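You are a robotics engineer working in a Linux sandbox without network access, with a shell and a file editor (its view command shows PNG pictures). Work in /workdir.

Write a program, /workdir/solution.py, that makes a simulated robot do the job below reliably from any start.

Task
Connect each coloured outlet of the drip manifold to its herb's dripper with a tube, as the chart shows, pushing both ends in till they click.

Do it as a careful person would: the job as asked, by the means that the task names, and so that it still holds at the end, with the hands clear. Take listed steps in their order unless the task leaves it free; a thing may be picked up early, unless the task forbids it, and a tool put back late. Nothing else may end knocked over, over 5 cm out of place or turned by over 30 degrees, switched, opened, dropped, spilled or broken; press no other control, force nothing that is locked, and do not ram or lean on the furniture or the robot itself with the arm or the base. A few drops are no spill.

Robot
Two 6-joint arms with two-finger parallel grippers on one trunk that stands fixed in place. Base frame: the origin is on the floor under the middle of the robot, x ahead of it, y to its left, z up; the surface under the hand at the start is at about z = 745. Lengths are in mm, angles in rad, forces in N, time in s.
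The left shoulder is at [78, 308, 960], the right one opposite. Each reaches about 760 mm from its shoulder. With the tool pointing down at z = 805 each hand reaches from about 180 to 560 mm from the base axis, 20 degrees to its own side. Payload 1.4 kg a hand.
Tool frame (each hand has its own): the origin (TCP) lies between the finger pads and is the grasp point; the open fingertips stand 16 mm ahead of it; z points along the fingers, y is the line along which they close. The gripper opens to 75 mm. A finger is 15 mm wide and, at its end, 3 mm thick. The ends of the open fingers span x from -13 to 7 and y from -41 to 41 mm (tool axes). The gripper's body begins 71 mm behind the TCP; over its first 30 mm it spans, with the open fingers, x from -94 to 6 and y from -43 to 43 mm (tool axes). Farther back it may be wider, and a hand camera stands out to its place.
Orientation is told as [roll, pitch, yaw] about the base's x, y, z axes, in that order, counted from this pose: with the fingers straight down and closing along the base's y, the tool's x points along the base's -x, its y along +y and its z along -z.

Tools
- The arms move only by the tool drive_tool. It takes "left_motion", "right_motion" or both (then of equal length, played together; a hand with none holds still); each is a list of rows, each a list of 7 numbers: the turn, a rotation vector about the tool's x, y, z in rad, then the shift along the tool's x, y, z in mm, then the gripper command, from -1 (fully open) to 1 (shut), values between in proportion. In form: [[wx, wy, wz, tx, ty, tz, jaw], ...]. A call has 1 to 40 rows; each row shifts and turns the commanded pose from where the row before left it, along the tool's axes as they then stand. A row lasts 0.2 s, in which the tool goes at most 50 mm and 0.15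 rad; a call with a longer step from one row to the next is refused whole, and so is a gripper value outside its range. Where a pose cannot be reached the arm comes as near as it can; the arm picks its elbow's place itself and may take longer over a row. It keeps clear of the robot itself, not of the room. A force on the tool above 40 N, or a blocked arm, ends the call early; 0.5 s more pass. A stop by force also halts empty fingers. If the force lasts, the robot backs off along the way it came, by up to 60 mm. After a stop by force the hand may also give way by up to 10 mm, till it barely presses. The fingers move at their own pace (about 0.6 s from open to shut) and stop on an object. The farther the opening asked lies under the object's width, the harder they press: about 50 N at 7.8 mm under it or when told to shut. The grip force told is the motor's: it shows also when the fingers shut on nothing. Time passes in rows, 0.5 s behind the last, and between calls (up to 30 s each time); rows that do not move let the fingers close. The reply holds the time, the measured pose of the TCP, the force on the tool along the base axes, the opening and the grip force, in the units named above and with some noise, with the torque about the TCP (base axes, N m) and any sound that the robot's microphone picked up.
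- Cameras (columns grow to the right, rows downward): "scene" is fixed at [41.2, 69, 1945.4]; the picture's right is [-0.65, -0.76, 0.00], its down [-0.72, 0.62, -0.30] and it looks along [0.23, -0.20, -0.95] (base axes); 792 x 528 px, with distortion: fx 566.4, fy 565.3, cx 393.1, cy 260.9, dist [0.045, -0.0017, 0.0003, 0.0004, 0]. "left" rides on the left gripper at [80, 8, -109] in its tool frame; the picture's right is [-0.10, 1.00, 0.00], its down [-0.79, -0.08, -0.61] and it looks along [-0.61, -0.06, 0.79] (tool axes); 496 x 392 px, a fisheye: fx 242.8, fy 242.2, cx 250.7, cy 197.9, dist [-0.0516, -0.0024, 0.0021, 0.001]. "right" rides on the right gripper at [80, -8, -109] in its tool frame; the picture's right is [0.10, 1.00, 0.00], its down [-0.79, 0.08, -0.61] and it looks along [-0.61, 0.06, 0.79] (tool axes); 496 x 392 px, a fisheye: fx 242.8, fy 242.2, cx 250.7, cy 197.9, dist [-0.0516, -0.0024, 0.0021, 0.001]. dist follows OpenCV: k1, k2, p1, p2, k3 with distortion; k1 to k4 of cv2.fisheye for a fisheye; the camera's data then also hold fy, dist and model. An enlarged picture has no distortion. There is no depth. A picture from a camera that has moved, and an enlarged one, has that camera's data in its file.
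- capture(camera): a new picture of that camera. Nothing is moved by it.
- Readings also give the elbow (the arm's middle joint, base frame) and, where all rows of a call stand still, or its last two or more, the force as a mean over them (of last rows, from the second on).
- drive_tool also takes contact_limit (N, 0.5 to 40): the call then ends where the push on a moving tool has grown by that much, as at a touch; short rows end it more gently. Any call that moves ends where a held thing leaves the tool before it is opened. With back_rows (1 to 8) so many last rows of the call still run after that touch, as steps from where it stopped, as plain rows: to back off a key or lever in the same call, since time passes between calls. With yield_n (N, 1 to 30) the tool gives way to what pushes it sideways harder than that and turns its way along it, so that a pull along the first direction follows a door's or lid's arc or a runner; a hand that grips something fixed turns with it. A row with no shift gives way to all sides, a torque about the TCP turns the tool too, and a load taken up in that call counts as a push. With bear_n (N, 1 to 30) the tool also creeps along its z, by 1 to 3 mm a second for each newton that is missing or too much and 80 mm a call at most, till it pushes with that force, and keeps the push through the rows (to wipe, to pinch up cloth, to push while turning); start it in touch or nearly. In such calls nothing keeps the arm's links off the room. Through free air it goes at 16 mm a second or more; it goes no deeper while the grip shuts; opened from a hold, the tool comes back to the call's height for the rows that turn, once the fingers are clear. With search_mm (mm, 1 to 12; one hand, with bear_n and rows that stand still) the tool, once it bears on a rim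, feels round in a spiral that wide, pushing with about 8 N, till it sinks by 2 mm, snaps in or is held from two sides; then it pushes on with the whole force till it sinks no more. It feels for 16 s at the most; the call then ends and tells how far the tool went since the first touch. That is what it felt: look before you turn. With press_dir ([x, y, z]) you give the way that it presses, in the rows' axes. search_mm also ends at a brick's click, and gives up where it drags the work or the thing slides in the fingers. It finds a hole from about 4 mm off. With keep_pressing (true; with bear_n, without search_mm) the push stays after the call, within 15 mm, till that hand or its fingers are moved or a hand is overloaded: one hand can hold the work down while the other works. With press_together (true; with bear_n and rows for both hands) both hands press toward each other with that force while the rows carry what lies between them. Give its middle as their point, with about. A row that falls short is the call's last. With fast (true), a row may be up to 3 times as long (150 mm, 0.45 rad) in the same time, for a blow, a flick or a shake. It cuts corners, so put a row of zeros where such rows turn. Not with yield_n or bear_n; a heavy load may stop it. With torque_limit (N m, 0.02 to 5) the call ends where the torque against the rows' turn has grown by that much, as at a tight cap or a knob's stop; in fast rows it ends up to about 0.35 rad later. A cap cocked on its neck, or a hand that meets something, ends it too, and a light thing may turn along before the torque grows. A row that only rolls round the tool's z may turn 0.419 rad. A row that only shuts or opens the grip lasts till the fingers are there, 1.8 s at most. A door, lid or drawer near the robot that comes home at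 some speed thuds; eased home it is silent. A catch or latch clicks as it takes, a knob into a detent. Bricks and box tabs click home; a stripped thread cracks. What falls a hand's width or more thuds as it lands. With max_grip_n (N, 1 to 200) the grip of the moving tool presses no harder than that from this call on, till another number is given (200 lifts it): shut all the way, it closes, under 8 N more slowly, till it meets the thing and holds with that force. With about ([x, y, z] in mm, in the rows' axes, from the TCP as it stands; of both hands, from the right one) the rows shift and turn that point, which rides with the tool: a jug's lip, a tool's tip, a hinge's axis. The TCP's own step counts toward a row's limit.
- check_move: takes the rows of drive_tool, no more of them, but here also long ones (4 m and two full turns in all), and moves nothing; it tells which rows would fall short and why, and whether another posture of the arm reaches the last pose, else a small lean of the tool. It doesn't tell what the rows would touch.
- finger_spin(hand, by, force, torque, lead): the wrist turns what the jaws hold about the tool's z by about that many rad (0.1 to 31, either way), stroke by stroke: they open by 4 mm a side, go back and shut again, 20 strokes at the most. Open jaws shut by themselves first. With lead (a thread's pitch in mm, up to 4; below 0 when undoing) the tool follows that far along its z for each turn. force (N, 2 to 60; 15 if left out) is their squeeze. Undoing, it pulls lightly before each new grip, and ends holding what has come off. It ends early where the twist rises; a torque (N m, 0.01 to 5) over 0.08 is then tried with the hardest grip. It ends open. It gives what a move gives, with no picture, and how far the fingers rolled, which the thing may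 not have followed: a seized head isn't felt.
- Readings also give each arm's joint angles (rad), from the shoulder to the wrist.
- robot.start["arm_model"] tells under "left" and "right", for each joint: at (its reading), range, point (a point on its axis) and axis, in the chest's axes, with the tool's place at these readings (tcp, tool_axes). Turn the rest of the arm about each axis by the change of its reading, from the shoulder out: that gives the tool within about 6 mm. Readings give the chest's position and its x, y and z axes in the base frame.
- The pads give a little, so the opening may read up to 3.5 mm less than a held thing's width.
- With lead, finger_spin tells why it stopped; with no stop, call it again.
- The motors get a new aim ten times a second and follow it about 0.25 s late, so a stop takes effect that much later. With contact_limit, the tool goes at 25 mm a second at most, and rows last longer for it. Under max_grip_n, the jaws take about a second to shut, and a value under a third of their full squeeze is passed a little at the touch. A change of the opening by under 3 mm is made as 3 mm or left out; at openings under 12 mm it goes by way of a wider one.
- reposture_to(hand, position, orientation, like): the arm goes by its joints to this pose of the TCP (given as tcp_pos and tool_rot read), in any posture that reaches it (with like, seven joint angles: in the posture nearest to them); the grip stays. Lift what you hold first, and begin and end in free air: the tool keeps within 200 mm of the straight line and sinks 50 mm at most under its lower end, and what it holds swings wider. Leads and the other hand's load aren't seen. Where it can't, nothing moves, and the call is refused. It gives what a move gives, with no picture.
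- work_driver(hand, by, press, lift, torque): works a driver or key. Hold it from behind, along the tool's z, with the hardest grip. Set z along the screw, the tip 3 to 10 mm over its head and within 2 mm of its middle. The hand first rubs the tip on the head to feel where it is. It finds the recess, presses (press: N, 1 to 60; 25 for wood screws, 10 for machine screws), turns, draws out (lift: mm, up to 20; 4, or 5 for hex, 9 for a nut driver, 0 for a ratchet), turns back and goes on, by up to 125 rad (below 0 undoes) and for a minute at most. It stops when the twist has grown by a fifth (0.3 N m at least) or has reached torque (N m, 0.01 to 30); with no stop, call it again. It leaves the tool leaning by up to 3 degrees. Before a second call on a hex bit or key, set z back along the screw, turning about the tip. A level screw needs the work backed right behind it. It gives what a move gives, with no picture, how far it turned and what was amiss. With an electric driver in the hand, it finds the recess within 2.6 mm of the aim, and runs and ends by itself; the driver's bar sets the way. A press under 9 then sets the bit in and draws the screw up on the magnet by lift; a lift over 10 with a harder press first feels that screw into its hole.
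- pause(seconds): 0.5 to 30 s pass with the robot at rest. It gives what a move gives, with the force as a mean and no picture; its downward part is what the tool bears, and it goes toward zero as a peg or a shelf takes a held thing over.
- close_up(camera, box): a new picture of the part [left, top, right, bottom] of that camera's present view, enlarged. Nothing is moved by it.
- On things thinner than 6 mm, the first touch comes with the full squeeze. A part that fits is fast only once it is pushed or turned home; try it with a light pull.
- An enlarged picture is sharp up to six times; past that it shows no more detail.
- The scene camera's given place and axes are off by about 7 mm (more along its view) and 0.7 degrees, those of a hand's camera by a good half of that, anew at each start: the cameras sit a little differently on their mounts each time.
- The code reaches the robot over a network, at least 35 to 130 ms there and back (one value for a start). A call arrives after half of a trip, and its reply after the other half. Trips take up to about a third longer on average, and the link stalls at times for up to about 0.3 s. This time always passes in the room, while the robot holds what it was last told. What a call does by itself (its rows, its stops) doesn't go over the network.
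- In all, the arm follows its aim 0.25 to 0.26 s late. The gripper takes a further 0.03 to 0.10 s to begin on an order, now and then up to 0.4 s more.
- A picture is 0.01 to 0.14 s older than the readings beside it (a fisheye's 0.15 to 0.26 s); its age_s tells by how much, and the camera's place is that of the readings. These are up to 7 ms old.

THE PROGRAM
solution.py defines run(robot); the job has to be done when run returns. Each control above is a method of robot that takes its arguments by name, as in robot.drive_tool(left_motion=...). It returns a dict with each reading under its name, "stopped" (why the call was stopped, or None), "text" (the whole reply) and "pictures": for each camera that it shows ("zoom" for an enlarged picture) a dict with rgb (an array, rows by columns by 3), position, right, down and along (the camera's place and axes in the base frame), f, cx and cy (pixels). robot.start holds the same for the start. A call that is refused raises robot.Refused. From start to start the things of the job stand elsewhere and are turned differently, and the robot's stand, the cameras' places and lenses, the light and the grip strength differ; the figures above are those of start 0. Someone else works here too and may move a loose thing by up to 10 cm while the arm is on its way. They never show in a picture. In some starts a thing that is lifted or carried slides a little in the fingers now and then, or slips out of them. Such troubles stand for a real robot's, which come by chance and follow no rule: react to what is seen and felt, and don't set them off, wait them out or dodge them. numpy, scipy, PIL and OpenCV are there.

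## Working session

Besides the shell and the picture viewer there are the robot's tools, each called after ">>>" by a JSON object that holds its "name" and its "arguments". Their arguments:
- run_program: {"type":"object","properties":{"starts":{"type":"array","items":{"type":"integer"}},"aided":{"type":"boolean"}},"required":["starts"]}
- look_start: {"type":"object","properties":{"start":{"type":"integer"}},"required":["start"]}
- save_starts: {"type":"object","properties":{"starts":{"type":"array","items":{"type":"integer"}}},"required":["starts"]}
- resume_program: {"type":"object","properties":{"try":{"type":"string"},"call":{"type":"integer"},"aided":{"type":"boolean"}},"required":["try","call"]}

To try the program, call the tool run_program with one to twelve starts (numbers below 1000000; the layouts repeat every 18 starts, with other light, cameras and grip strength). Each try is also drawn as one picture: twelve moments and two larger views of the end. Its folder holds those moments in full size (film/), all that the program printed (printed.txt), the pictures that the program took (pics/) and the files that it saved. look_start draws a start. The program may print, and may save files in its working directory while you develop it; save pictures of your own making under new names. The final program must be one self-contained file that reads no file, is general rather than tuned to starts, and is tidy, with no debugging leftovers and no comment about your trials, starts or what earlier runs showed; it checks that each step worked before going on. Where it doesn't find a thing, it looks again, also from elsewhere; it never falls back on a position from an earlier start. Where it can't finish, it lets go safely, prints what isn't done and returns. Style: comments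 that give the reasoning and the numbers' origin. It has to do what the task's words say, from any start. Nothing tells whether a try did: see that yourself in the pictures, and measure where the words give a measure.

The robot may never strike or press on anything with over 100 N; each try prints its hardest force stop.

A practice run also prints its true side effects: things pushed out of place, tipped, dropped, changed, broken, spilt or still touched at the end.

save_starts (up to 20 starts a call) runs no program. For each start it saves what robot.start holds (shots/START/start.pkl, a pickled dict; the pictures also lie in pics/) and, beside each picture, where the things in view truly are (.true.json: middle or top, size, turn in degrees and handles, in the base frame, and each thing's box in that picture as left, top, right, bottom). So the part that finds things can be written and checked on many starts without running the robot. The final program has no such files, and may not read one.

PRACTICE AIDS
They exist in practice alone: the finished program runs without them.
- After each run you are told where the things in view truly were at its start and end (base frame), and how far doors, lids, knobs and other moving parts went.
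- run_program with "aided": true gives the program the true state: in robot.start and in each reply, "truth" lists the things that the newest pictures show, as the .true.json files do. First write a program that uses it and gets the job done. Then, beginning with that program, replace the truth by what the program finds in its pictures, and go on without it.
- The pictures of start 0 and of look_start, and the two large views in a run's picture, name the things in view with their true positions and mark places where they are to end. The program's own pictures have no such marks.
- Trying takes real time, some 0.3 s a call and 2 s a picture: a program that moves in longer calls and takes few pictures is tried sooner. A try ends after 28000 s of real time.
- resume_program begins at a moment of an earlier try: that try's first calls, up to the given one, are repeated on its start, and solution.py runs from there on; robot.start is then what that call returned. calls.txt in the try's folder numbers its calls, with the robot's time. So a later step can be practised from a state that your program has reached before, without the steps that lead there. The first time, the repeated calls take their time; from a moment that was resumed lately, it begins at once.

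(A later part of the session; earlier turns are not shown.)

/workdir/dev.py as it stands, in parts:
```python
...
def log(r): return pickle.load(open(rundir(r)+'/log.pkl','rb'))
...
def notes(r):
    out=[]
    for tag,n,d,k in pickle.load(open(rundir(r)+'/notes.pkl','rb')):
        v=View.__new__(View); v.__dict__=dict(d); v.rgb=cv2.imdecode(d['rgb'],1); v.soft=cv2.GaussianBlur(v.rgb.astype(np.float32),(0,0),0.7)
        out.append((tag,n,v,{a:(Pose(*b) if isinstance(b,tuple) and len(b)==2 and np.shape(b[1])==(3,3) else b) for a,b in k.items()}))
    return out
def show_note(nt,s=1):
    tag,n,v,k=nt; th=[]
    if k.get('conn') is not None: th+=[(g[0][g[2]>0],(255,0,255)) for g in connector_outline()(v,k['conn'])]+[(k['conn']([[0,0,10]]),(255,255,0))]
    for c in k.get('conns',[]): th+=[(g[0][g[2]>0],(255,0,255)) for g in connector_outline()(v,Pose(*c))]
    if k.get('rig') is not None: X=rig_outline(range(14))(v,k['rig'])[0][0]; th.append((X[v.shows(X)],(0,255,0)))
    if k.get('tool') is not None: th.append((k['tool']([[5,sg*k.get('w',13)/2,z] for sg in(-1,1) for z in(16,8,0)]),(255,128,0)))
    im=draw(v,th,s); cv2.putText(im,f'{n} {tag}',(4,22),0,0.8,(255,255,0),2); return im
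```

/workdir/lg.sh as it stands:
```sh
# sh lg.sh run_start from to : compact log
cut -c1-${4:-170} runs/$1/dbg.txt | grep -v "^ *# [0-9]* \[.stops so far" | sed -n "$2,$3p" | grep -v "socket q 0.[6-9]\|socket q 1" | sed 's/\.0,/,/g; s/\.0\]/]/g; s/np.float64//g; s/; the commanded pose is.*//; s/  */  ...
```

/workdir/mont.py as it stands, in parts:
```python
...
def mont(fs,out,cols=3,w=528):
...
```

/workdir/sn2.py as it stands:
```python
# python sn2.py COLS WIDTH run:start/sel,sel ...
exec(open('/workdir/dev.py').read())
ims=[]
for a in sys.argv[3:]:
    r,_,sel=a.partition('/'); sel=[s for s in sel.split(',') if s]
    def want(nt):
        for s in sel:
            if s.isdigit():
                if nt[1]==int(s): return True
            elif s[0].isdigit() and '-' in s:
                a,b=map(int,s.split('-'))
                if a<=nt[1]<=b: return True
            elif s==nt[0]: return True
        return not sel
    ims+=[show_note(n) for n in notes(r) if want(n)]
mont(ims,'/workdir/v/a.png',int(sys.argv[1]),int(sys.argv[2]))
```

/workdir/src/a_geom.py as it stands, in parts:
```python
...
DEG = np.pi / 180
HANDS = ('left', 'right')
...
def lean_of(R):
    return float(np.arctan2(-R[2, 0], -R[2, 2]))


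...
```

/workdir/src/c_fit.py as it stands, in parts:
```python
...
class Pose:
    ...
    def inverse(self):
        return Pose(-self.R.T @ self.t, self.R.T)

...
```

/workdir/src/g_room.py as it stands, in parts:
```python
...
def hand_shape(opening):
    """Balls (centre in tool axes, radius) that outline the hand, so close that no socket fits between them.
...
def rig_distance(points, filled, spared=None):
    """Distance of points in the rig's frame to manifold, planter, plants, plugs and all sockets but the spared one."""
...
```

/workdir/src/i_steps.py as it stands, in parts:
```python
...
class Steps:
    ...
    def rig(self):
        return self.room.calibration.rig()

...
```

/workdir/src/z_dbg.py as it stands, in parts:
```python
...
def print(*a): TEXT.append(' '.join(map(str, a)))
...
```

```bash
cd /workdir; for s in 6 11 14; do echo == $s; n=$(grep -n "held thing left" runs/032_start$s/dbg.txt | head -1 | cut -d: -f1); sh lg.sh 032_start$s $((n-20)) $((n+1)) 200; done
```

```text
== 6
 AGAIN the connector has slid in the fingers 155
 held slant 33.0 lat 2.3 face [11.2 1. 32.9] over 27.6 q 0.42 tilt 12.2 w 11.8 ([379, 62, 855], 4, 7)
TROUBLE the connector has slid in the fingers 159
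 lower out 340 height 480 far [ 253.4 -348.6 268.9]
loose [(-63, 421, 6, -1), (-86, 368, 6, -2), (-19, 377, 9, -81), (13, -313, 6, -83), (-31, -464, 6, 8), (12, -374, 6, 0)]
TUBE (3, 9) right 3 105 177 293.9
 grasp [ 0. 0. 68.] 34.0
 rest q 1.05 tilt 81 az 97 [ 15. -322.8 4.6] ([395, -271, 754], -125, 81)
 grasp [ 0. 0. 68.] 34.0
 rest q 0.97 tilt 82 az 97 [ 15.2 -322.9 4. ] ([395, -271, 754], -125, 81)
 rest q 0.96 tilt 83 az 97 [ 14.6 -323.5 3.9] ([395, -271, 754], -125, 81)
 miss -0.8 [-0.8 -0.6 -0.2] [-0.3 -0.2 0.5]
 held slant 66.3 lat 0.5 face [12.3 1.6 16.7] over 15.6 q 0.66 tilt 80.8 w 12.9 ([398, -272, 789], -127, 81)
 lay az 105 yaw 65 slant 20
 lower out 300 height 480 far [-138.1 194.5 268.9]
 held slant 64.4 lat 1.0 face [13.3 0.7 18.6] over 17.5 q 0.60 tilt 38.1 w 12.9 ([394, 75, 827], 52, 40)
 pivot push 3.0 short 5.2 dz -2.0 give 6.3 [ 2.5 4.6 -0.8] (0.2, 5.8)
 pivot push 3.8 short 9.8 dz -0.1 give 6.3 [ 2.6 4.4 -0.5] (0.1, 5.3)
 # 203 ['stopped=stopped in row 3 (right hand): the held thing left the tool
 AGAIN stopped in row 3 (right hand): the held thing left the tool
== 11
== 14
 pivot push 3.0 short 0.8 dz -0.2 give 5.5 [ 0.9 -2.6 1.5] (7.1, 0.0)
 held slant 29.3 lat 0.8 face [ 9.8 -0. 24.1] over 19.4 q 0.20 tilt 9.1 w 13.9 ([236, -213, 817], 149, 30)
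 held slant 10.5 lat -1.5 face [ 6.4 -1.9 26.7] over 19.8 q 0.63 tilt 23.3 w 13.9 ([232, -200, 819], 148, 25)
 AGAIN a pose is out of reach 131
 held slant 9.0 lat -1.7 face [ 7. -1.7 24.5] over 17.6 q 0.73 tilt 24.2 w 13.9 ([231, -199, 857], 148, 25)
 lay az -90 yaw -90 slant 20
 lower out 300 height 340 far [ 8.6 -266.5 268.3]
 held slant 10.1 lat -1.1 face [ 8.1 -1.2 23.8] over 17.2 q 0.74 tilt 16.9 w 12.9 ([232, -222, 833], 159, 16)
 pivot push 3.0 short -16.3 dz 8.1 give 6.2 [ 0.3 -0.6 -0.4] (6.9, 0.1)
 held slant 14.4 lat -1.2 face [ 9.6 -1.1 23.3] over 17.5 q 0.69 tilt 9.1 w 12.5 ([230, -198, 835], 160, 9)
 AGAIN a pose is out of reach 151
 held slant 22.1 lat -1.5 face [ 7.2 -1.6 28.9] over 22.5 q 0.58 tilt 1.9 w 12.5 ([230, -199, 874], 160, 9)
 lay az -90 yaw -120 slant 20
 lower out 280 height 340 far [ 52.4 -258.4 268.4]
 held slant 14.9 lat -0.7 face [ 9.3 -1.4 23.6] over 17.7 q 0.62 tilt 11.5 w 12.5 ([226, -220, 836], 131, 11)
 # 167 ['stopped=stopped in row 6 (left hand): the held thing left the tool
 AGAIN stopped in row 6 (left hand): the held thing left the tool
```

```bash
cd /workdir; grep -n "TUBE\|plugged\| E2\|bring\|lay az" runs/030_start2/dbg.txt | cut -c1-120; python - <<'E'
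exec(open('dev.py').read())
N=[n for n in notes('30:2') if n[0]=='scene']
print([n[1] for n in N])
mont([show_note(n) for n in N[2::3]]+[show_note(N[-1])],'v/a.png',3,660)
E
```

```text
4:TUBE (4, 10) left 4 -95 35 70.0
12:  lay az -95 yaw -95 slant 20
31:  plugged 4 n=73
33: E2 right 80 landed 232 -91 52 -92 cost 0.30299168668396426
43:  bring yaw 129 slant 20 need 187 [0. 0. 0.]
61:  plugged 10 n=119
62:TUBE (3, 9) right 3 105 122 197.7
70:  lay az 105 yaw 95 slant 20
92:  plugged 3 n=160
94: E2 left 167 landed 263 105 59 107 cost 0.14235310400394913
102:  bring yaw -114 slant 20 need 124 [ 0. 45. 10.]
123:  plugged 9 n=203
124:TUBE (2, 11) left 11 -110 206 317.0
132:  lay az -110 yaw -110 slant 20
150:  plugged 11 n=244
152: E2 right 251 landed 234 -111 47 -96 cost 0.8725936442082056
160:  bring yaw -40 slant 20 need 139 [-31.8  31.8  10. ]
182:  plugged 2 n=297
183:TUBE (0, 8) left 0 80 300 451.8
191:  lay az 80 yaw 70 slant 20
212:  plugged 0 n=338
214: E2 left 344 landed 255 75 52 79 cost 0.5288535757860223
222:  bring yaw -120 slant 20 need 166 [ 0. 45. 10.]
242:  plugged 8 n=380
243:TUBE (6, 12) right 6 -80 383 561.6
251:  lay az -80 yaw -70 slant 20
270:  plugged 6 n=419
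272: E2 right 425 landed 254 -74 54 -82 cost 0.39030240804417826
280:  bring yaw 122 slant 20 need 166 [  0. -45.  10.]
304:  plugged 12 n=469
305:TUBE (1, 7) left 7 90 472 674.8
313:  lay az 90 yaw 90 slant 20
332:  lay az 90 yaw 80 slant 8
354:  plugged 7 n=550
356: E2 left 556 landed 244 91 49 93 cost 0.4464623688468389
364:  bring yaw -13 slant 20 need 181 [0. 0. 0.]
383:  bring yaw 57 slant 20 need 125 [-45.   0.  10.]
399:  plugged 1 n=610
400:TUBE (5, 13) right 13 -85 613 862.6
408:  lay az -85 yaw -85 slant 20
426:  plugged 13 n=650
428: E2 right 656 landed 219 -88 32 -86 cost 0.47867543916664623
436:  bring yaw 15 slant 20 need 181 [0. 0. 0.]
462:  plugged 5 n=707
[51, 97, 122, 138, 180, 206, 222, 265, 300, 316, 357, 383, 399, 438, 472, 488, 514, 522, 570, 591, 597, 613, 631, 671, 710, 712]
```

View /workdir/v/a.png

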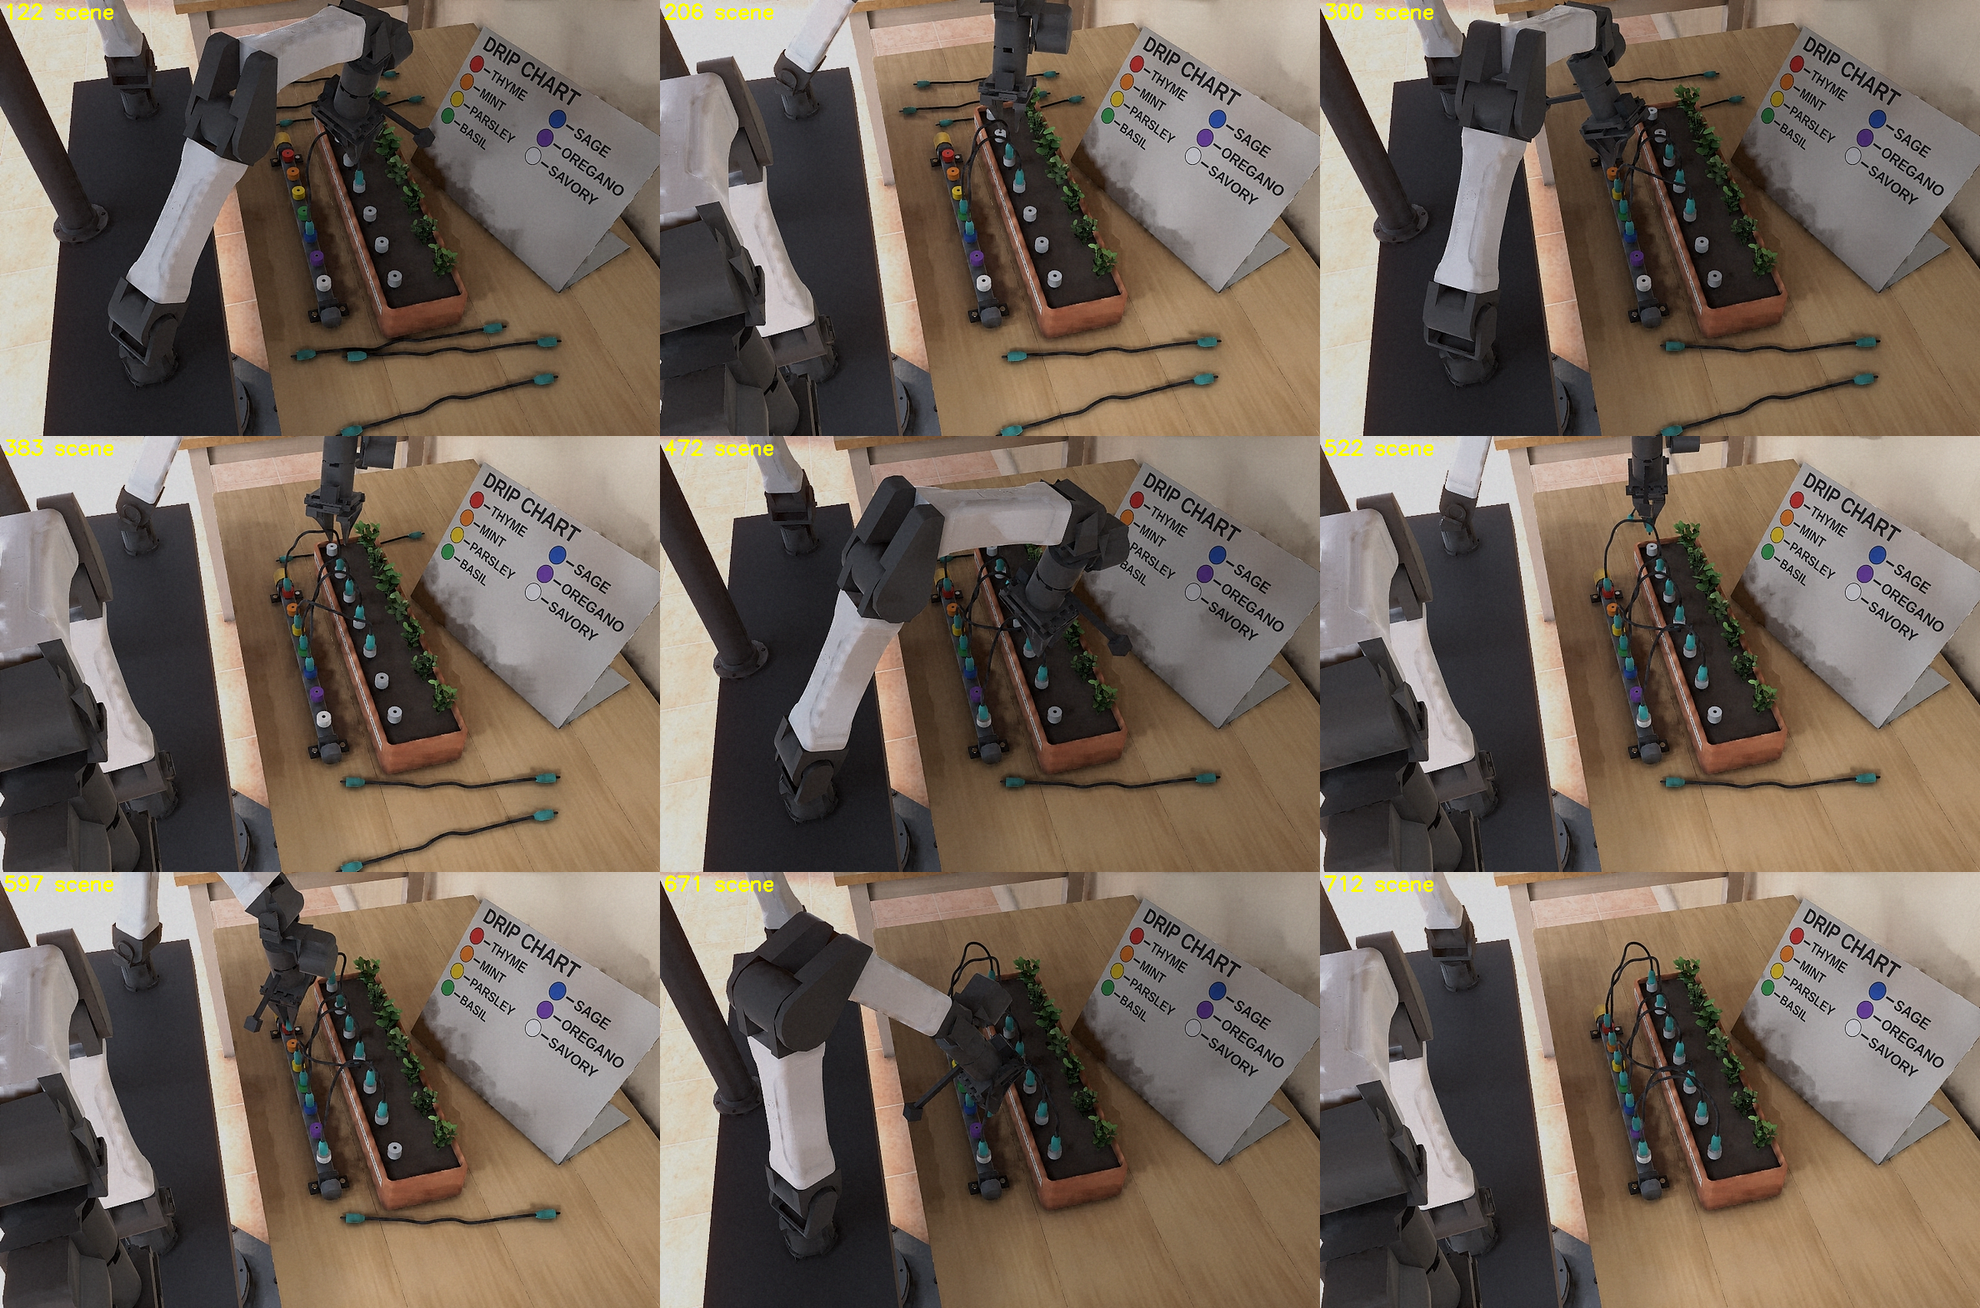

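```bash
cd /workdir; python - <<'E'
exec(open('dev.py').read())
ims=[]
for r,a,b in (('32:18',695,724),('32:6',185,208)):
    N=[n for n in notes(r) if a<=n[1]<=b and n[0] in('scene','both','rig')]
    print([(n[0],n[1]) for n in N]); ims+=[show_note(n) for n in N]
mont(ims,'v/a.png',3,660)
E
```

```text
[('scene', 701), ('rig', 702), ('both', 703), ('both', 714), ('scene', 720), ('scene', 724)]
[('scene', 193), ('rig', 194), ('both', 195), ('scene', 204), ('scene', 208)]
```

View /workdir/v/a.png

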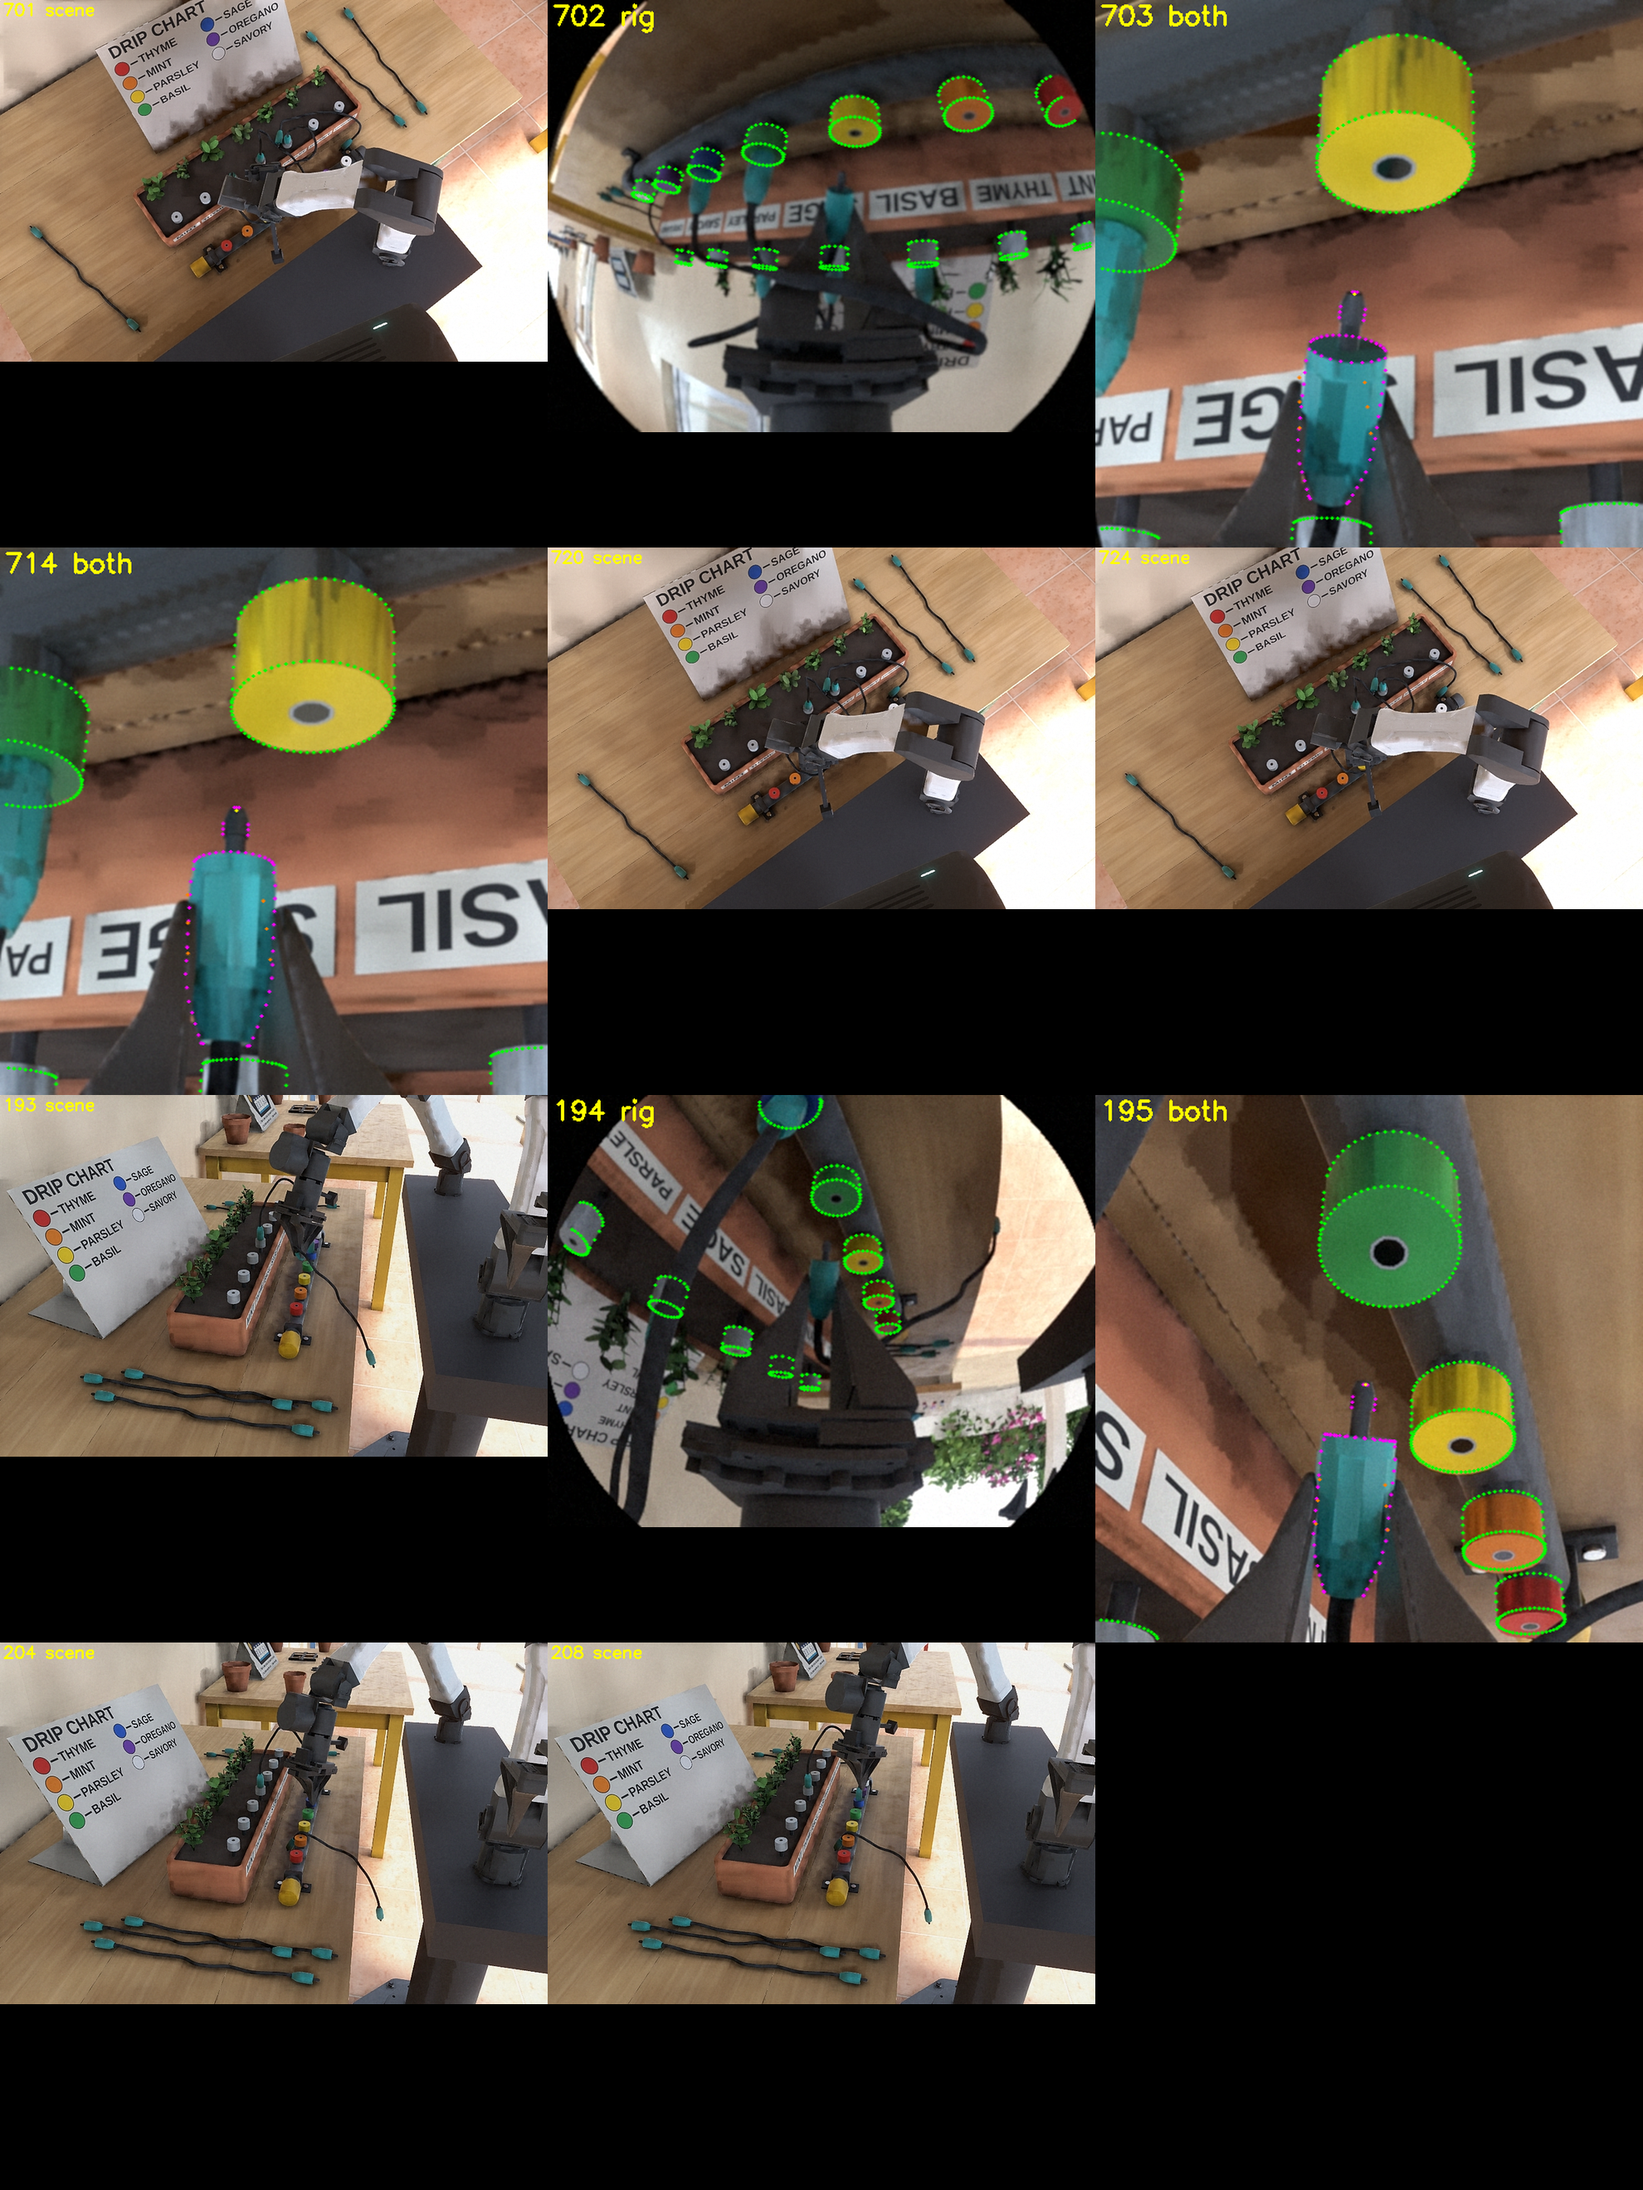

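```bash
cd /workdir; sh lg.sh 032_start7 153 190 150; sh lg.sh 032_start7 267 279 150; echo; sh lg.sh 032_start18 50 62 150; python - <<'E'
exec(open('dev.py').read())
import collections
seen=0
for r in ('32:14','32:11','32:13','32:18'):
    for i,(name,k,rep) in enumerate(log(r)):
        m=re.search(r'short by ([\d.]+) mm',rep.get('text',''))
        if m and float(m[1])>0 and seen<7:
            seen+=1
            rows=k.get('left_motion') or k.get('right_motion')
            print(r,i,len(rows),[l for l in rep['text'].split('\n') if 'short' in l or 'stopped' in l or 'reach' in l])
E
```

```text
 E2 left 248 landed 243 115 60 110 cost 5.330714878987466
 grasp [15. 14. 92.] 34.0
 rest q 0.85 tilt 58 az 111 [ 11.6 287.8 10.6] ([289, 39, 756], 21, 60)
 grasp [15. 14. 92.] 34.0
 rest q 0.92 tilt 60 az 109 [ 11.9 290.3 11.3] ([289, 39, 756], 21, 60)
 rest q 0.97 tilt 61 az 109 [ 11.1 289.5 10. ] ([289, 39, 756], 21, 60)
 miss 7.6 [ 7.5 -2.8 6.8] [-1.1 1.6 8.5]
 rest q 0.97 tilt 61 az 109 [ 10. 289.4 9.8] ([289, 39, 756], 21, 60)
 miss 8.0 [ 7.7 -3.1 5.9] [-2. 3.7 10.5]
 rest q 0.94 tilt 60 az 109 [ 10. 289.1 9.9] ([289, 39, 756], 21, 60)
 miss 6.2 [ 6. -2.1 5.6] [-1.5 2.4 11.5]
TROUBLE the hand does not get down to the connector 266
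 candidates [(0.1, 3, 296, 6), (6, 11, 385, 6), (2.1, 21, 270, 6)]
 E2 left 274 landed 244 116 57 113 cost 6.114875344614708
 grasp [30. 14. 60.] 34.0
 rest q 0.80 tilt 75 az 102 [ 6.1 292.2 10.6] ([286, 39, 757], 23, 58)
 grasp [-15. 14. 60.] 34.0
 rest q 0.67 tilt 88 az 106 [ 9.3 288.5 5.1] ([292, 39, 755], 15, 69)
 rest q 0.82 tilt 77 az 110 [ 9.6 286.7 2.4] ([291, 35, 754], 19, 76)
 miss -5.0 [-23.2 0.5 18.6] [-0.6 3.2 14.5]
 rest q 0.70 tilt 81 az 110 [ 12.1 286.5 0.8] ([291, 35, 754], 19, 75)
 miss -11.3 [-15.3 7.9 8.2] [-3.3 -1.8 10. ]
 rest q 0.71 tilt 74 az 110 [ 11.1 287.2 7.8] ([291, 35, 754], 20, 76)
 miss -8.9 [-20.2 5.5 12.9] [-5.3 2.3 12.4]
TROUBLE the hand does not get down to the connector 294
 candidates [(0.1, 3, 296, 6), (6, 10, 386, 6), (2.2, 22, 267, 6)]
 E2 left 302 landed 244 116 57 113 cost 6.16651135638838
 grasp [30. 14. 68.] 34.0
 rest q 0.88 tilt 60 az 111 [ 7. 289.2 8.9] ([287, 37, 757], 23, 58)
 grasp [30. 14. 68.] 34.0
 rest q 0.87 tilt 56 az 113 [ 6.2 289.5 9.7] ([287, 37, 757], 23, 58)
 rest q 0.87 tilt 54 az 115 [ 7.5 288.5 8.6] ([287, 38, 757], 23, 58)
 miss 2.2 [1. 2.4 4.6] [0.2 1. 4.2]
 rest q 0.95 tilt 58 az 112 [ 7.7 288.1 8.7] ([287, 38, 757], 23, 58)
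 miss 3.2 [2.2 0.8 4.5] [-0.5 0.4 2.7]
 rest q 0.87 tilt 56 az 113 [ 7.2 289.1 9.4] ([287, 38, 757], 23, 58)
 miss 4.0 [2.6 0.7 4.6] [0.5 1.3 4.9]
 held slant 69.0 lat 0.3 face [15.4 -1.2 20.4] over 19.7 q 0.82 tilt 52.2 w 12.9 ([285, 37, 790], 14, 52)
TUBE (2, 11) right 11 -110 518 780.7
 grasp [ 0. 14. 60.] 34.0
 rest q 1.01 tilt 61 az -103 [ 48.6 -377.5 9.7] ([329, -630, 756], -174, 60)
 grasp [ 0. 14. 60.] 34.0
 rest q 0.86 tilt 66 az -104 [ 49.2 -378.5 10.7] ([329, -630, 756], -174, 60)
 rest q 1.06 tilt 61 az -104 [ 49.6 -377. 8.8] ([330, -628, 756], -177, 60)
 miss 4.7 [-3.6 2.7 14.1] [-4.6 0.9 8.5]
 rest q 0.95 tilt 66 az -103 [ 47.7 -379.2 10.7] ([329, -628, 756], -179, 62)
 miss 4.4 [3.2 1.7 4.6] [ 1.2 -1.3 5.7]
 rest q 1.04 tilt 62 az -103 [ 48.5 -377.6 9.1] ([329, -629, 756], -178, 60)
 miss 4.4 [-1.8 3.9 11.8] [-1.2 2. 11.3]
TROUBLE the hand does not get down to the connector 536
loose [(12, 387, 6, 15), (24, 268, 6, 27), (48, -388, 6, 78), (-11, -439, 6, 5), (-2, -345, 6, 60)]

 E2 right 123 landed 263 -92 67 -98 cost 0.6794524955458061
 grasp [ 0. 0. 52.] 34.0
 rest q 1.04 tilt 68 az -97 [ -18. -309.8 7.1] ([262, -509, 755], 174, 67)
 grasp [ 0. 0. 52.] 34.0
 rest q 0.92 tilt 79 az -96 [ -16.9 -309.3 6.5] ([263, -509, 755], 174, 71)
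 rest q 1.06 tilt 63 az -94 [ -22.9 -305.9 7.5] ([256, -506, 756], 171, 63)
 miss -1.9 [-6.6 10.7 2.9] [-1.1 0.2 14.2]
 rest q 0.93 tilt 73 az -94 [ -23.5 -310. 5.5] ([256, -511, 755], 174, 74)
 miss 0.2 [-2.5 2.5 4.9] [-0.6 -0.6 3.7]
 rest q 0.98 tilt 81 az -93 [ -22.9 -310. 5.4] ([256, -511, 755], 174, 74)
 miss -6.8 [-8.6 3. 1.4] [-2.8 -0.4 6.3]
TROUBLE the hand does not get down to the connector 141
 candidates [(0, -25, -320, 6), (5, 1, -356, 6), (4, -3, -287, 6)]
32:14 69 21 ["left hand out of reach, approached as far as the arm can: row 20 (row 20: the arm would meet the robot's body; short by 5.0 mm and 0.017 rad)"]
32:14 285 5 ["left hand out of reach, approached as far as the arm can: row 4 (row 4: the arm would meet the robot's body; short by 8.0 mm and 0.017 rad)"]
32:14 288 7 ["left hand out of reach, approached as far as the arm can: row 1 (row 1: the arm would meet the robot's body; short by 4.0 mm and 0.017 rad)"]
32:14 291 5 ["left hand out of reach, approached as far as the arm can: row 1 (row 1: the arm would meet the robot's body; short by 9.0 mm and 0.035 rad)"]
32:14 293 5 ["left hand out of reach, approached as far as the arm can: row 1 (row 1: the arm would meet the robot's body; short by 10.0 mm and 0.035 rad)"]
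32:14 395 16 ["left hand out of reach, approached as far as the arm can: row 15 (row 15: the arm would meet the robot's body; short by 7.0 mm and 0.017 rad)"]
32:11 92 5 ["left hand out of reach, approached as far as the arm can: row 3 (row 3: the arm would meet the robot's body; short by 8.0 mm and 0.017 rad)"]
```

```bash
cd /workdir; cat > t30.py <<'E'
exec(open('dev.py').read())
for r,a,b in (('32:7',250,266),('32:7',280,294),('32:7',305,322),('32:7',520,536),('32:18',126,141)):
    N=notes(r); rig=[n[3]['rig'] for n in N if n[1]<a and n[3].get('rig') is not None][-1]
    L=log(r)
    for tag,n,v,k in N:
        if tag=='rest' and a<=n<=b:
            c,rad=hand_shape(k['w']); P=(rig.inverse()@k['tool'])(c); d=rig_distance(P,set()); i=d.argmin()
            f=[L[n-1][2].get(h+'_wrist_force') for h in HANDS]
            print(r,n,'clear %.1f'%d[i],'part',c[i],'at',P[i],'lowest %.1f'%P[:,2].min(),'lean %.0f'%(lean_of(k['tool'].R)/DEG),np.array(f)[:,2])
E
python t30.py; python sn2.py 3 600 32:7/252-266 32:18/130-141
```

```text
32:7 251 clear 21.1 part [ -8.  -20.2  16. ] at [ -5.94 271.36  59.91] lowest 47.8 lean 34 [0.1 0.6]
32:7 253 clear 4.2 part [-18.4  -23.11   5.2 ] at [ -4.43 266.23  40.55] lowest 13.3 lean 37 [1.9 1.2]
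32:7 256 clear 5.6 part [-18.4  -22.91   5.2 ] at [ -2.46 267.56  38.29] lowest 11.4 lean 36 [8.5 0.2]
32:7 261 clear 4.4 part [-18.4  -22.91   5.2 ] at [ -3.4  266.45  37.2 ] lowest 10.5 lean 35 [10.5  0.6]
32:7 266 clear 5.1 part [-23.6  -24.36  -0.2 ] at [ -5.14 266.18  43.82] lowest 9.4 lean 35 [11.5 -0.4]
32:7 284 clear 0.3 part [-28.8  -25.92  -5.6 ] at [-14.29 257.23  34.58] lowest 28.6 lean -33 [14.5 -0.3]
32:7 289 clear -1.6 part [-28.8  -26.02  -5.6 ] at [-15.9  254.01  23.07] lowest 12.1 lean -23 [10.  -0.9]
32:7 294 clear -0.8 part [-28.8  -26.07  -5.6 ] at [-16.06 257.36  28.61] lowest 19.9 lean -28 [12.4 -0.8]
32:7 305 clear 20.2 part [-11.29  33.44 -25.4 ] at [ 57.04 280.15  77.9 ] lowest 40.3 lean 20 [-1.2  0.5]
32:7 307 clear 2.5 part [-26.67  43.24 -53.  ] at [ 73.5  267.06  63.56] lowest 2.6 lean 17 [ 2.3 -0.9]
32:7 312 clear 2.0 part [-26.67  43.24 -53.  ] at [ 74.03 269.62  70.04] lowest 5.9 lean 21 [4.2 0. ]
32:7 316 clear 2.3 part [-26.67  43.24 -53.  ] at [ 75.21 271.3   71.26] lowest 6.1 lean 23 [2.7 0.1]
32:7 320 clear 0.5 part [-26.67  43.24 -53.  ] at [ 75.49 265.43  68.96] lowest 5.8 lean 20 [4.9 0.8]
32:7 520 clear 51.0 part [-66.8   40.66 -41.  ] at [  44.56 -298.51  111.18] lowest 52.3 lean 2 [1.5 0.2]
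32:7 522 clear 22.6 part [-94.    43.64 -53.  ] at [  55.23 -267.55   79.8 ] lowest 12.7 lean -1 [0.1 0.1]
32:7 527 clear 16.8 part [-94.    43.64 -53.  ] at [  60.87 -266.74   78.31] lowest 20.1 lean -6 [0.6 8.5]
32:7 531 clear 18.8 part [-94.    43.64 -53.  ] at [  59.03 -268.25   79.1 ] lowest 12.6 lean -1 [0.7 5.7]
32:7 536 clear 17.8 part [-94.    43.64 -53.  ] at [  59.48 -267.23   77.54] lowest 18.0 lean -5 [ 0.3 11.3]
32:18 127 clear 19.1 part [-54.8  -37.04 -32.6 ] at [  26.32 -245.16   41.08] lowest 7.4 lean -16 [1.6 2.3]
32:18 132 clear 3.2 part [-94.    8.6 -71. ] at [  -5.39 -185.47   40.84] lowest 4.3 lean -28 [ 0.6 14.2]
32:18 136 clear 17.5 part [-60.  -39.4 -38. ] at [  24.72 -240.7    45.43] lowest 3.7 lean -13 [0.3 3.7]
32:18 141 clear 7.5 part [-94.   -8.6 -71. ] at [   0.95 -195.25   49.03] lowest 2.4 lean -23 [0.8 6.3]
```

```bash
cd /workdir; cat > t31.py <<'E'
import re,glob,numpy as np,sys
def parse(l):
    m=re.search(r'held slant (\S+) lat \S+ face \[\s*(\S+)\s+(\S+)\s+(\S+)\s*\] over (\S+) q (\S+)',l)
    s,x,y,z,o,q=map(float,m.groups()); a=np.radians(s)
    return s,(z-8)*np.sin(a)-(x+1)*np.cos(a),o
for f in sorted(sum([glob.glob(f'runs/{r}_*/dbg.txt') for r in sys.argv[1:]],[])):
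    out=''; prev=''; ent=0
    for l in open(f):
        if l.startswith('  grasp'): g=re.sub(r'\s+',' ',l[7:].strip()).replace('.','')
        if l.startswith('  held'):
            if prev.startswith('  miss'): out+='\n%-22s (%3.0f,%4.1f,%4.1f)'%(g,*parse(l))
            if prev.startswith('  pivot'): out+=' -P%s-> (%3.0f,%4.1f,%4.1f)'%(prev.split()[2],*parse(l))
        if l.startswith('  entry'): out+=' e'
        if l.startswith('  press'): out+='p'
        if l.startswith('  plugged'): out+=' OK'+l.split()[1]
        if 'AGAIN' in l or 'TROUBLE' in l: out+=' !'+l.split()[-3]
        if not l.startswith('     '): prev=l
    print(f,out)
E
python t31.py 030 032 | cut -c1-210
```

```text
runs/030_start0/dbg.txt 
[ 0 0 76] 340          ( 72, 4.7,17.4) -P3.6-> ( 23, 0.5,19.5) !of !of !of !of
[-15 14 84] 230        ( 82, 7.8,18.4) -P2.8-> ( 27, 0.8,21.6) -P2.3-> (  3,-1.0,20.7) epp OK4
[ 0 14 68] 340         ( 68,-0.9,17.1) -P0.1-> ( 21, 0.3,15.9) !of -P3.4-> ( 18,-0.4,15.6) epp OK10
[ 0 0 76] 340          ( 80, 3.2,17.7) !the -P2.5-> ( 13,-1.1,19.4) epp OK9 !was !was !was e e epp OK3 !fell !fell
runs/030_start2/dbg.txt 
[ 0 -14 84] 340        ( 92,-0.4,19.4) -P3.3-> ( 14,-1.8,20.1) epp OK4
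[ 0 0 68] 340          ( 58, 5.0,15.1) -P3.7-> ( 17, 1.0,15.2) epp OK10
[ 0 0 76] 230          ( 83, 2.4,17.5) -P3.4-> ( 16, 0.8,20.2) e epp OK3
[ 0 0 76] 340          ( 78,-1.7,14.6) -P3.2-> ( 21,-0.7,13.7) e epp OK9
[ 0 0 68] 340          ( 67, 4.4,16.6) -P2.9-> ( 25, 1.4,18.8) epp OK11
[ 0 0 68] 340          ( 65, 1.4,20.5) -P0.3-> ( 62, 1.8,20.0) -P4.0-> ( 24, 1.1,20.2) epp OK2
[ 0 0 76] 340          ( 75, 4.1,14.6) -P3.7-> ( -4,-2.9,14.4) e epp OK0
[-15 0 60] 340         ( 55, 0.4,16.9) -P2.9-> ( 18,-2.4,15.1) e epp OK8
[ 0 0 76] 340          ( 80, 2.4,16.8) -P2.9-> ( 14, 1.3,21.0) eppp OK6
[ 0 0 60] 340          ( 62,-1.7,15.3) -P3.2-> ( 20, 0.4,15.1) e e epp OK12
[ 0 0 76] 340          ( 76, 3.5,14.1) -P3.0-> ( 20, 0.1,14.9) e e !the -P2.5-> ( 15,-1.1,15.7) -P2.1-> (  6, 0.1,14.7) epp OK7
[ 0 0 68] 340          ( 62, 4.2,16.3) -P4.5-> ( 30, 4.2,16.1) e e !fell e epp OK1
[-15 14 92] 230        ( 91, 3.8,18.0) -P3.5-> ( 31, 2.1,20.5) epp OK13
[15 0 68] 340          ( 70, 1.8,15.9) -P0.5-> ( 66, 2.4,15.2) -P4.3-> ( 19, 2.3,16.1) e epp OK5
runs/032_start11/dbg.txt 
[ 0 -14 84] 340        ( 84, 2.8,16.4) -P4.2-> ( 23, 0.7,16.9) e e eppp !fell -P4.1-> (  2, 0.9,15.3) !of -P3.2-> ( 43, 6.3,16.1) e eppp !measured !measured
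[ 0 14 84] 340         ( 85, 0.8,15.1) -P4.8-> ( 45, 7.9,15.4) e e e e e !the -P5.5-> ( 25, 5.9,16.3) -P3.9-> ( 25, 7.2,15.6) -P3.3-> ( 27, 7.9,17.1) -P3.8-> ( 25, 8.1,17.5) !upright -P3.3-> ( 21, 8.8,17.5) -P3
[ 0 -14 68] 340        ( 76, 2.1,18.1) !measured !the
[ 0 0 68] 340          ( 62,-0.5,14.6) -P3.5-> ( 37, 4.4,15.7) e e e epp OK4 !of !be
[ 0 0 68] 340          ( 63, 9.7,14.4) !of
[ 0 0 68] 340          ( 71, 7.0,17.9) -P3.9-> ( 39, 4.6,19.3) e epp OK4 !of
runs/032_start13/dbg.txt 
[ 0 28 92] 340         ( 92,-0.9,20.6) -P2.8-> ( 13,-0.7,23.5) e epp OK4
[ 0 0 68] 340          ( 68,-1.5,15.5) -P3.4-> ( 29,-1.7,14.6) epp OK10
[ 0 0 84] 340          ( 84, 2.1,13.9) -P4.1-> ( 35, 4.4,14.4) -P2.0-> ( 39, 4.7,14.9) -P3.0-> ( 41, 5.7,14.6) -P1.3-> ( 44, 5.5,14.6) e e e epp OK3 !was e ep OK3
[ 0 0 68] 340          ( 73,-0.6,14.8) -P4.2-> ( 40, 8.1,15.5) -P2.9-> ( 42, 9.8,16.1) -P2.7-> ( 42, 9.7,15.9) -P2.7-> ( 42, 8.8,15.4) !upright -P2.9-> ( 42, 6.7,14.5) -P3.0-> ( 43, 6.4,14.4) -P3.0-> ( 42, 5.7,
[ 0 0 76] 340          ( 76, 3.5,15.6) -P2.5-> ( 21, 0.9,18.1) ep OK11
[ 0 0 68] 340          ( 69, 0.5,15.5) -P5.3-> ( 40,-0.5,14.6) -P4.5-> ( 27, 2.0,16.0) -P3.9-> ( 29, 4.5,17.3) -P3.8-> ( 24, 2.9,16.3) !upright -P2.6-> ( 42, 1.7,15.9) -P2.3-> ( 37, 2.2,16.0) !fell -P4.3-> ( 25
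[ 0 0 76] 340          ( 76, 3.2,15.2) -P3.7-> (  6,-1.7,15.7) epp OK8 !was
[ 0 0 68] 340          ( 67,-1.3,15.5) -P3.0-> ( 69,-0.9,15.3) -P4.3-> ( 14, 0.0,13.6) e e e epp OK0 !was
[ 0 0 76] 340          ( 76, 3.6,16.5) -P3.2-> (  2,-1.5,18.1) epp OK6
[ 0 0 68] 340          ( 71,-4.3,16.6) -P2.6-> ( 19, 0.0,15.4) epp OK12
[ 0 0 76] 340          ( 76, 3.0,14.9) -P3.4-> ( 26, 4.3,17.1) epp OK7
[-15 0 68] 340         ( 70,-0.0,15.8) -P4.8-> ( 31, 5.4,16.4) e epp OK1
[ 0 0 92] 230          ( 92,-0.1,16.2) -P3.0-> ( 18,-2.8,15.7) -P5.3-> ( 17,-3.2,15.4) -P4.5-> ( 15,-4.7,14.1) -P4.7-> ( 17,-3.8,14.8) e e e e e !the !measured !measured !measured !measured
runs/032_start14/dbg.txt  !was !fell
[ 0 0 76] 340          ( 80, 3.6,15.3) -P3.0-> ( 29,-1.5,19.4) !of -P3.0-> ( 14,-6.5,17.5) !of !measured !measured !was
[ 0 0 76] 340          ( 76, 6.0,13.3) -P4.3-> ( 14,-0.8,15.4) -P2.6-> ( 18,-0.9,15.5) ep !fell !fell
[ 0 -14 76] 340        ( 74, 6.2,17.9) !of !fell
runs/032_start18/dbg.txt 
[ 0 0 84] 340          ( 85, 3.0,15.6) -P4.1-> ( 21, 0.9,16.4) -P3.0-> ( 24, 1.9,17.6) -P2.1-> ( 44, 5.0,17.4) e e e epp OK4 !the
[15 14 76] 340         ( 82,-0.9,20.1) -P3.9-> ( 22, 0.1,20.4) epp OK10
[-15 14 84] 230        ( 82, 3.7,19.4) -P2.5-> (  9,-2.0,21.0) epp OK9
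[15 0 52] 230          ( 51, 2.2,19.8) -P2.9-> (  6,-3.1,18.6) epp OK3
[ 0 0 76] 340          ( 71, 1.6,17.8) -P3.2-> (  8,-1.9,20.1) epp OK11
[15 0 76] 340          ( 77,-1.5,14.5) -P6.9-> ( 30, 0.3,14.3) e e e e e e e e !the -P3.4-> ( 23, 0.2,12.7) e e e e e e e e e e !the !the !was !the !was
[ 0 -14 92] 340        ( 93, 0.3,19.4) -P3.4-> (  9,-2.6,15.4) e epp OK11
[ 0 0 76] 340          ( 80,-1.7,17.4) -P8.5-> ( 40, 2.6,16.5) !measured !the epppp e e e epppp e e e eppp OK11
[30 14 68] 340         ( 72,-3.0,15.6) -P2.4-> ( 50, 3.9,14.4) -P3.0-> ( 71,-0.4,13.6) -P4.2-> ( 65, 2.4,12.0) -P2.3-> ( 48, 0.8,11.6) !upright -P3.0-> ( 78, 0.7, 9.9) !fell !the
runs/032_start6/dbg.txt 
[ 0 0 76] 340          ( 76, 2.9,15.6) -P3.6-> ( 20, 2.5,16.8) epp OK10
[-30 0 68] 340         ( 72,-1.0,15.2) -P4.6-> ( 21,-2.6,13.3) e epp OK4
[-15 28 84] 340        ( 84, 6.4,22.4) -P2.2-> ( 33, 2.5,27.0) !the !the
[ 0 0 68] 340          ( 66, 2.6,15.6) !measured !the !be !be !measured !was !be
runs/032_start7/dbg.txt 
[ 0 0 76] 340          ( 76, 2.6,17.0) -P3.1-> ( 13,-1.8,16.6) eppp OK4
[ 0 14 60] 340         ( 64, 1.6,17.4) -P4.7-> ( 17,-0.8,16.1) epp OK10
[ 0 0 68] 340          ( 66, 2.0,17.1) -P3.2-> (  8,-1.2,17.2) epppp e e e e e epppp e epppp !not e epp OK9 !the !the
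[30 14 68] 340         ( 69, 5.7,19.7) -P4.4-> ( 36, 4.4,22.1) epp OK3
[-15 14 68] 340        ( 68, 7.0,19.2) -P1.8-> ( 20, 2.9,24.1) !the !the
[-15 0 92] 230         ( 91, 6.3,16.6) -P6.5-> ( 62, 3.5,13.3) !measured !the !was !the
[30 14 76] 340         ( 90,-3.4,18.8) -P2.8-> ( 61, 3.3,12.1) -P2.5-> ( 18,-2.9,14.9) -P2.6-> (  7,-1.9,13.5) -P1.6-> ( 24,-4.3,15.1) epp OK11 e eppp !measured e e e e eppp !measured e e e e e e e e e e !the !
```

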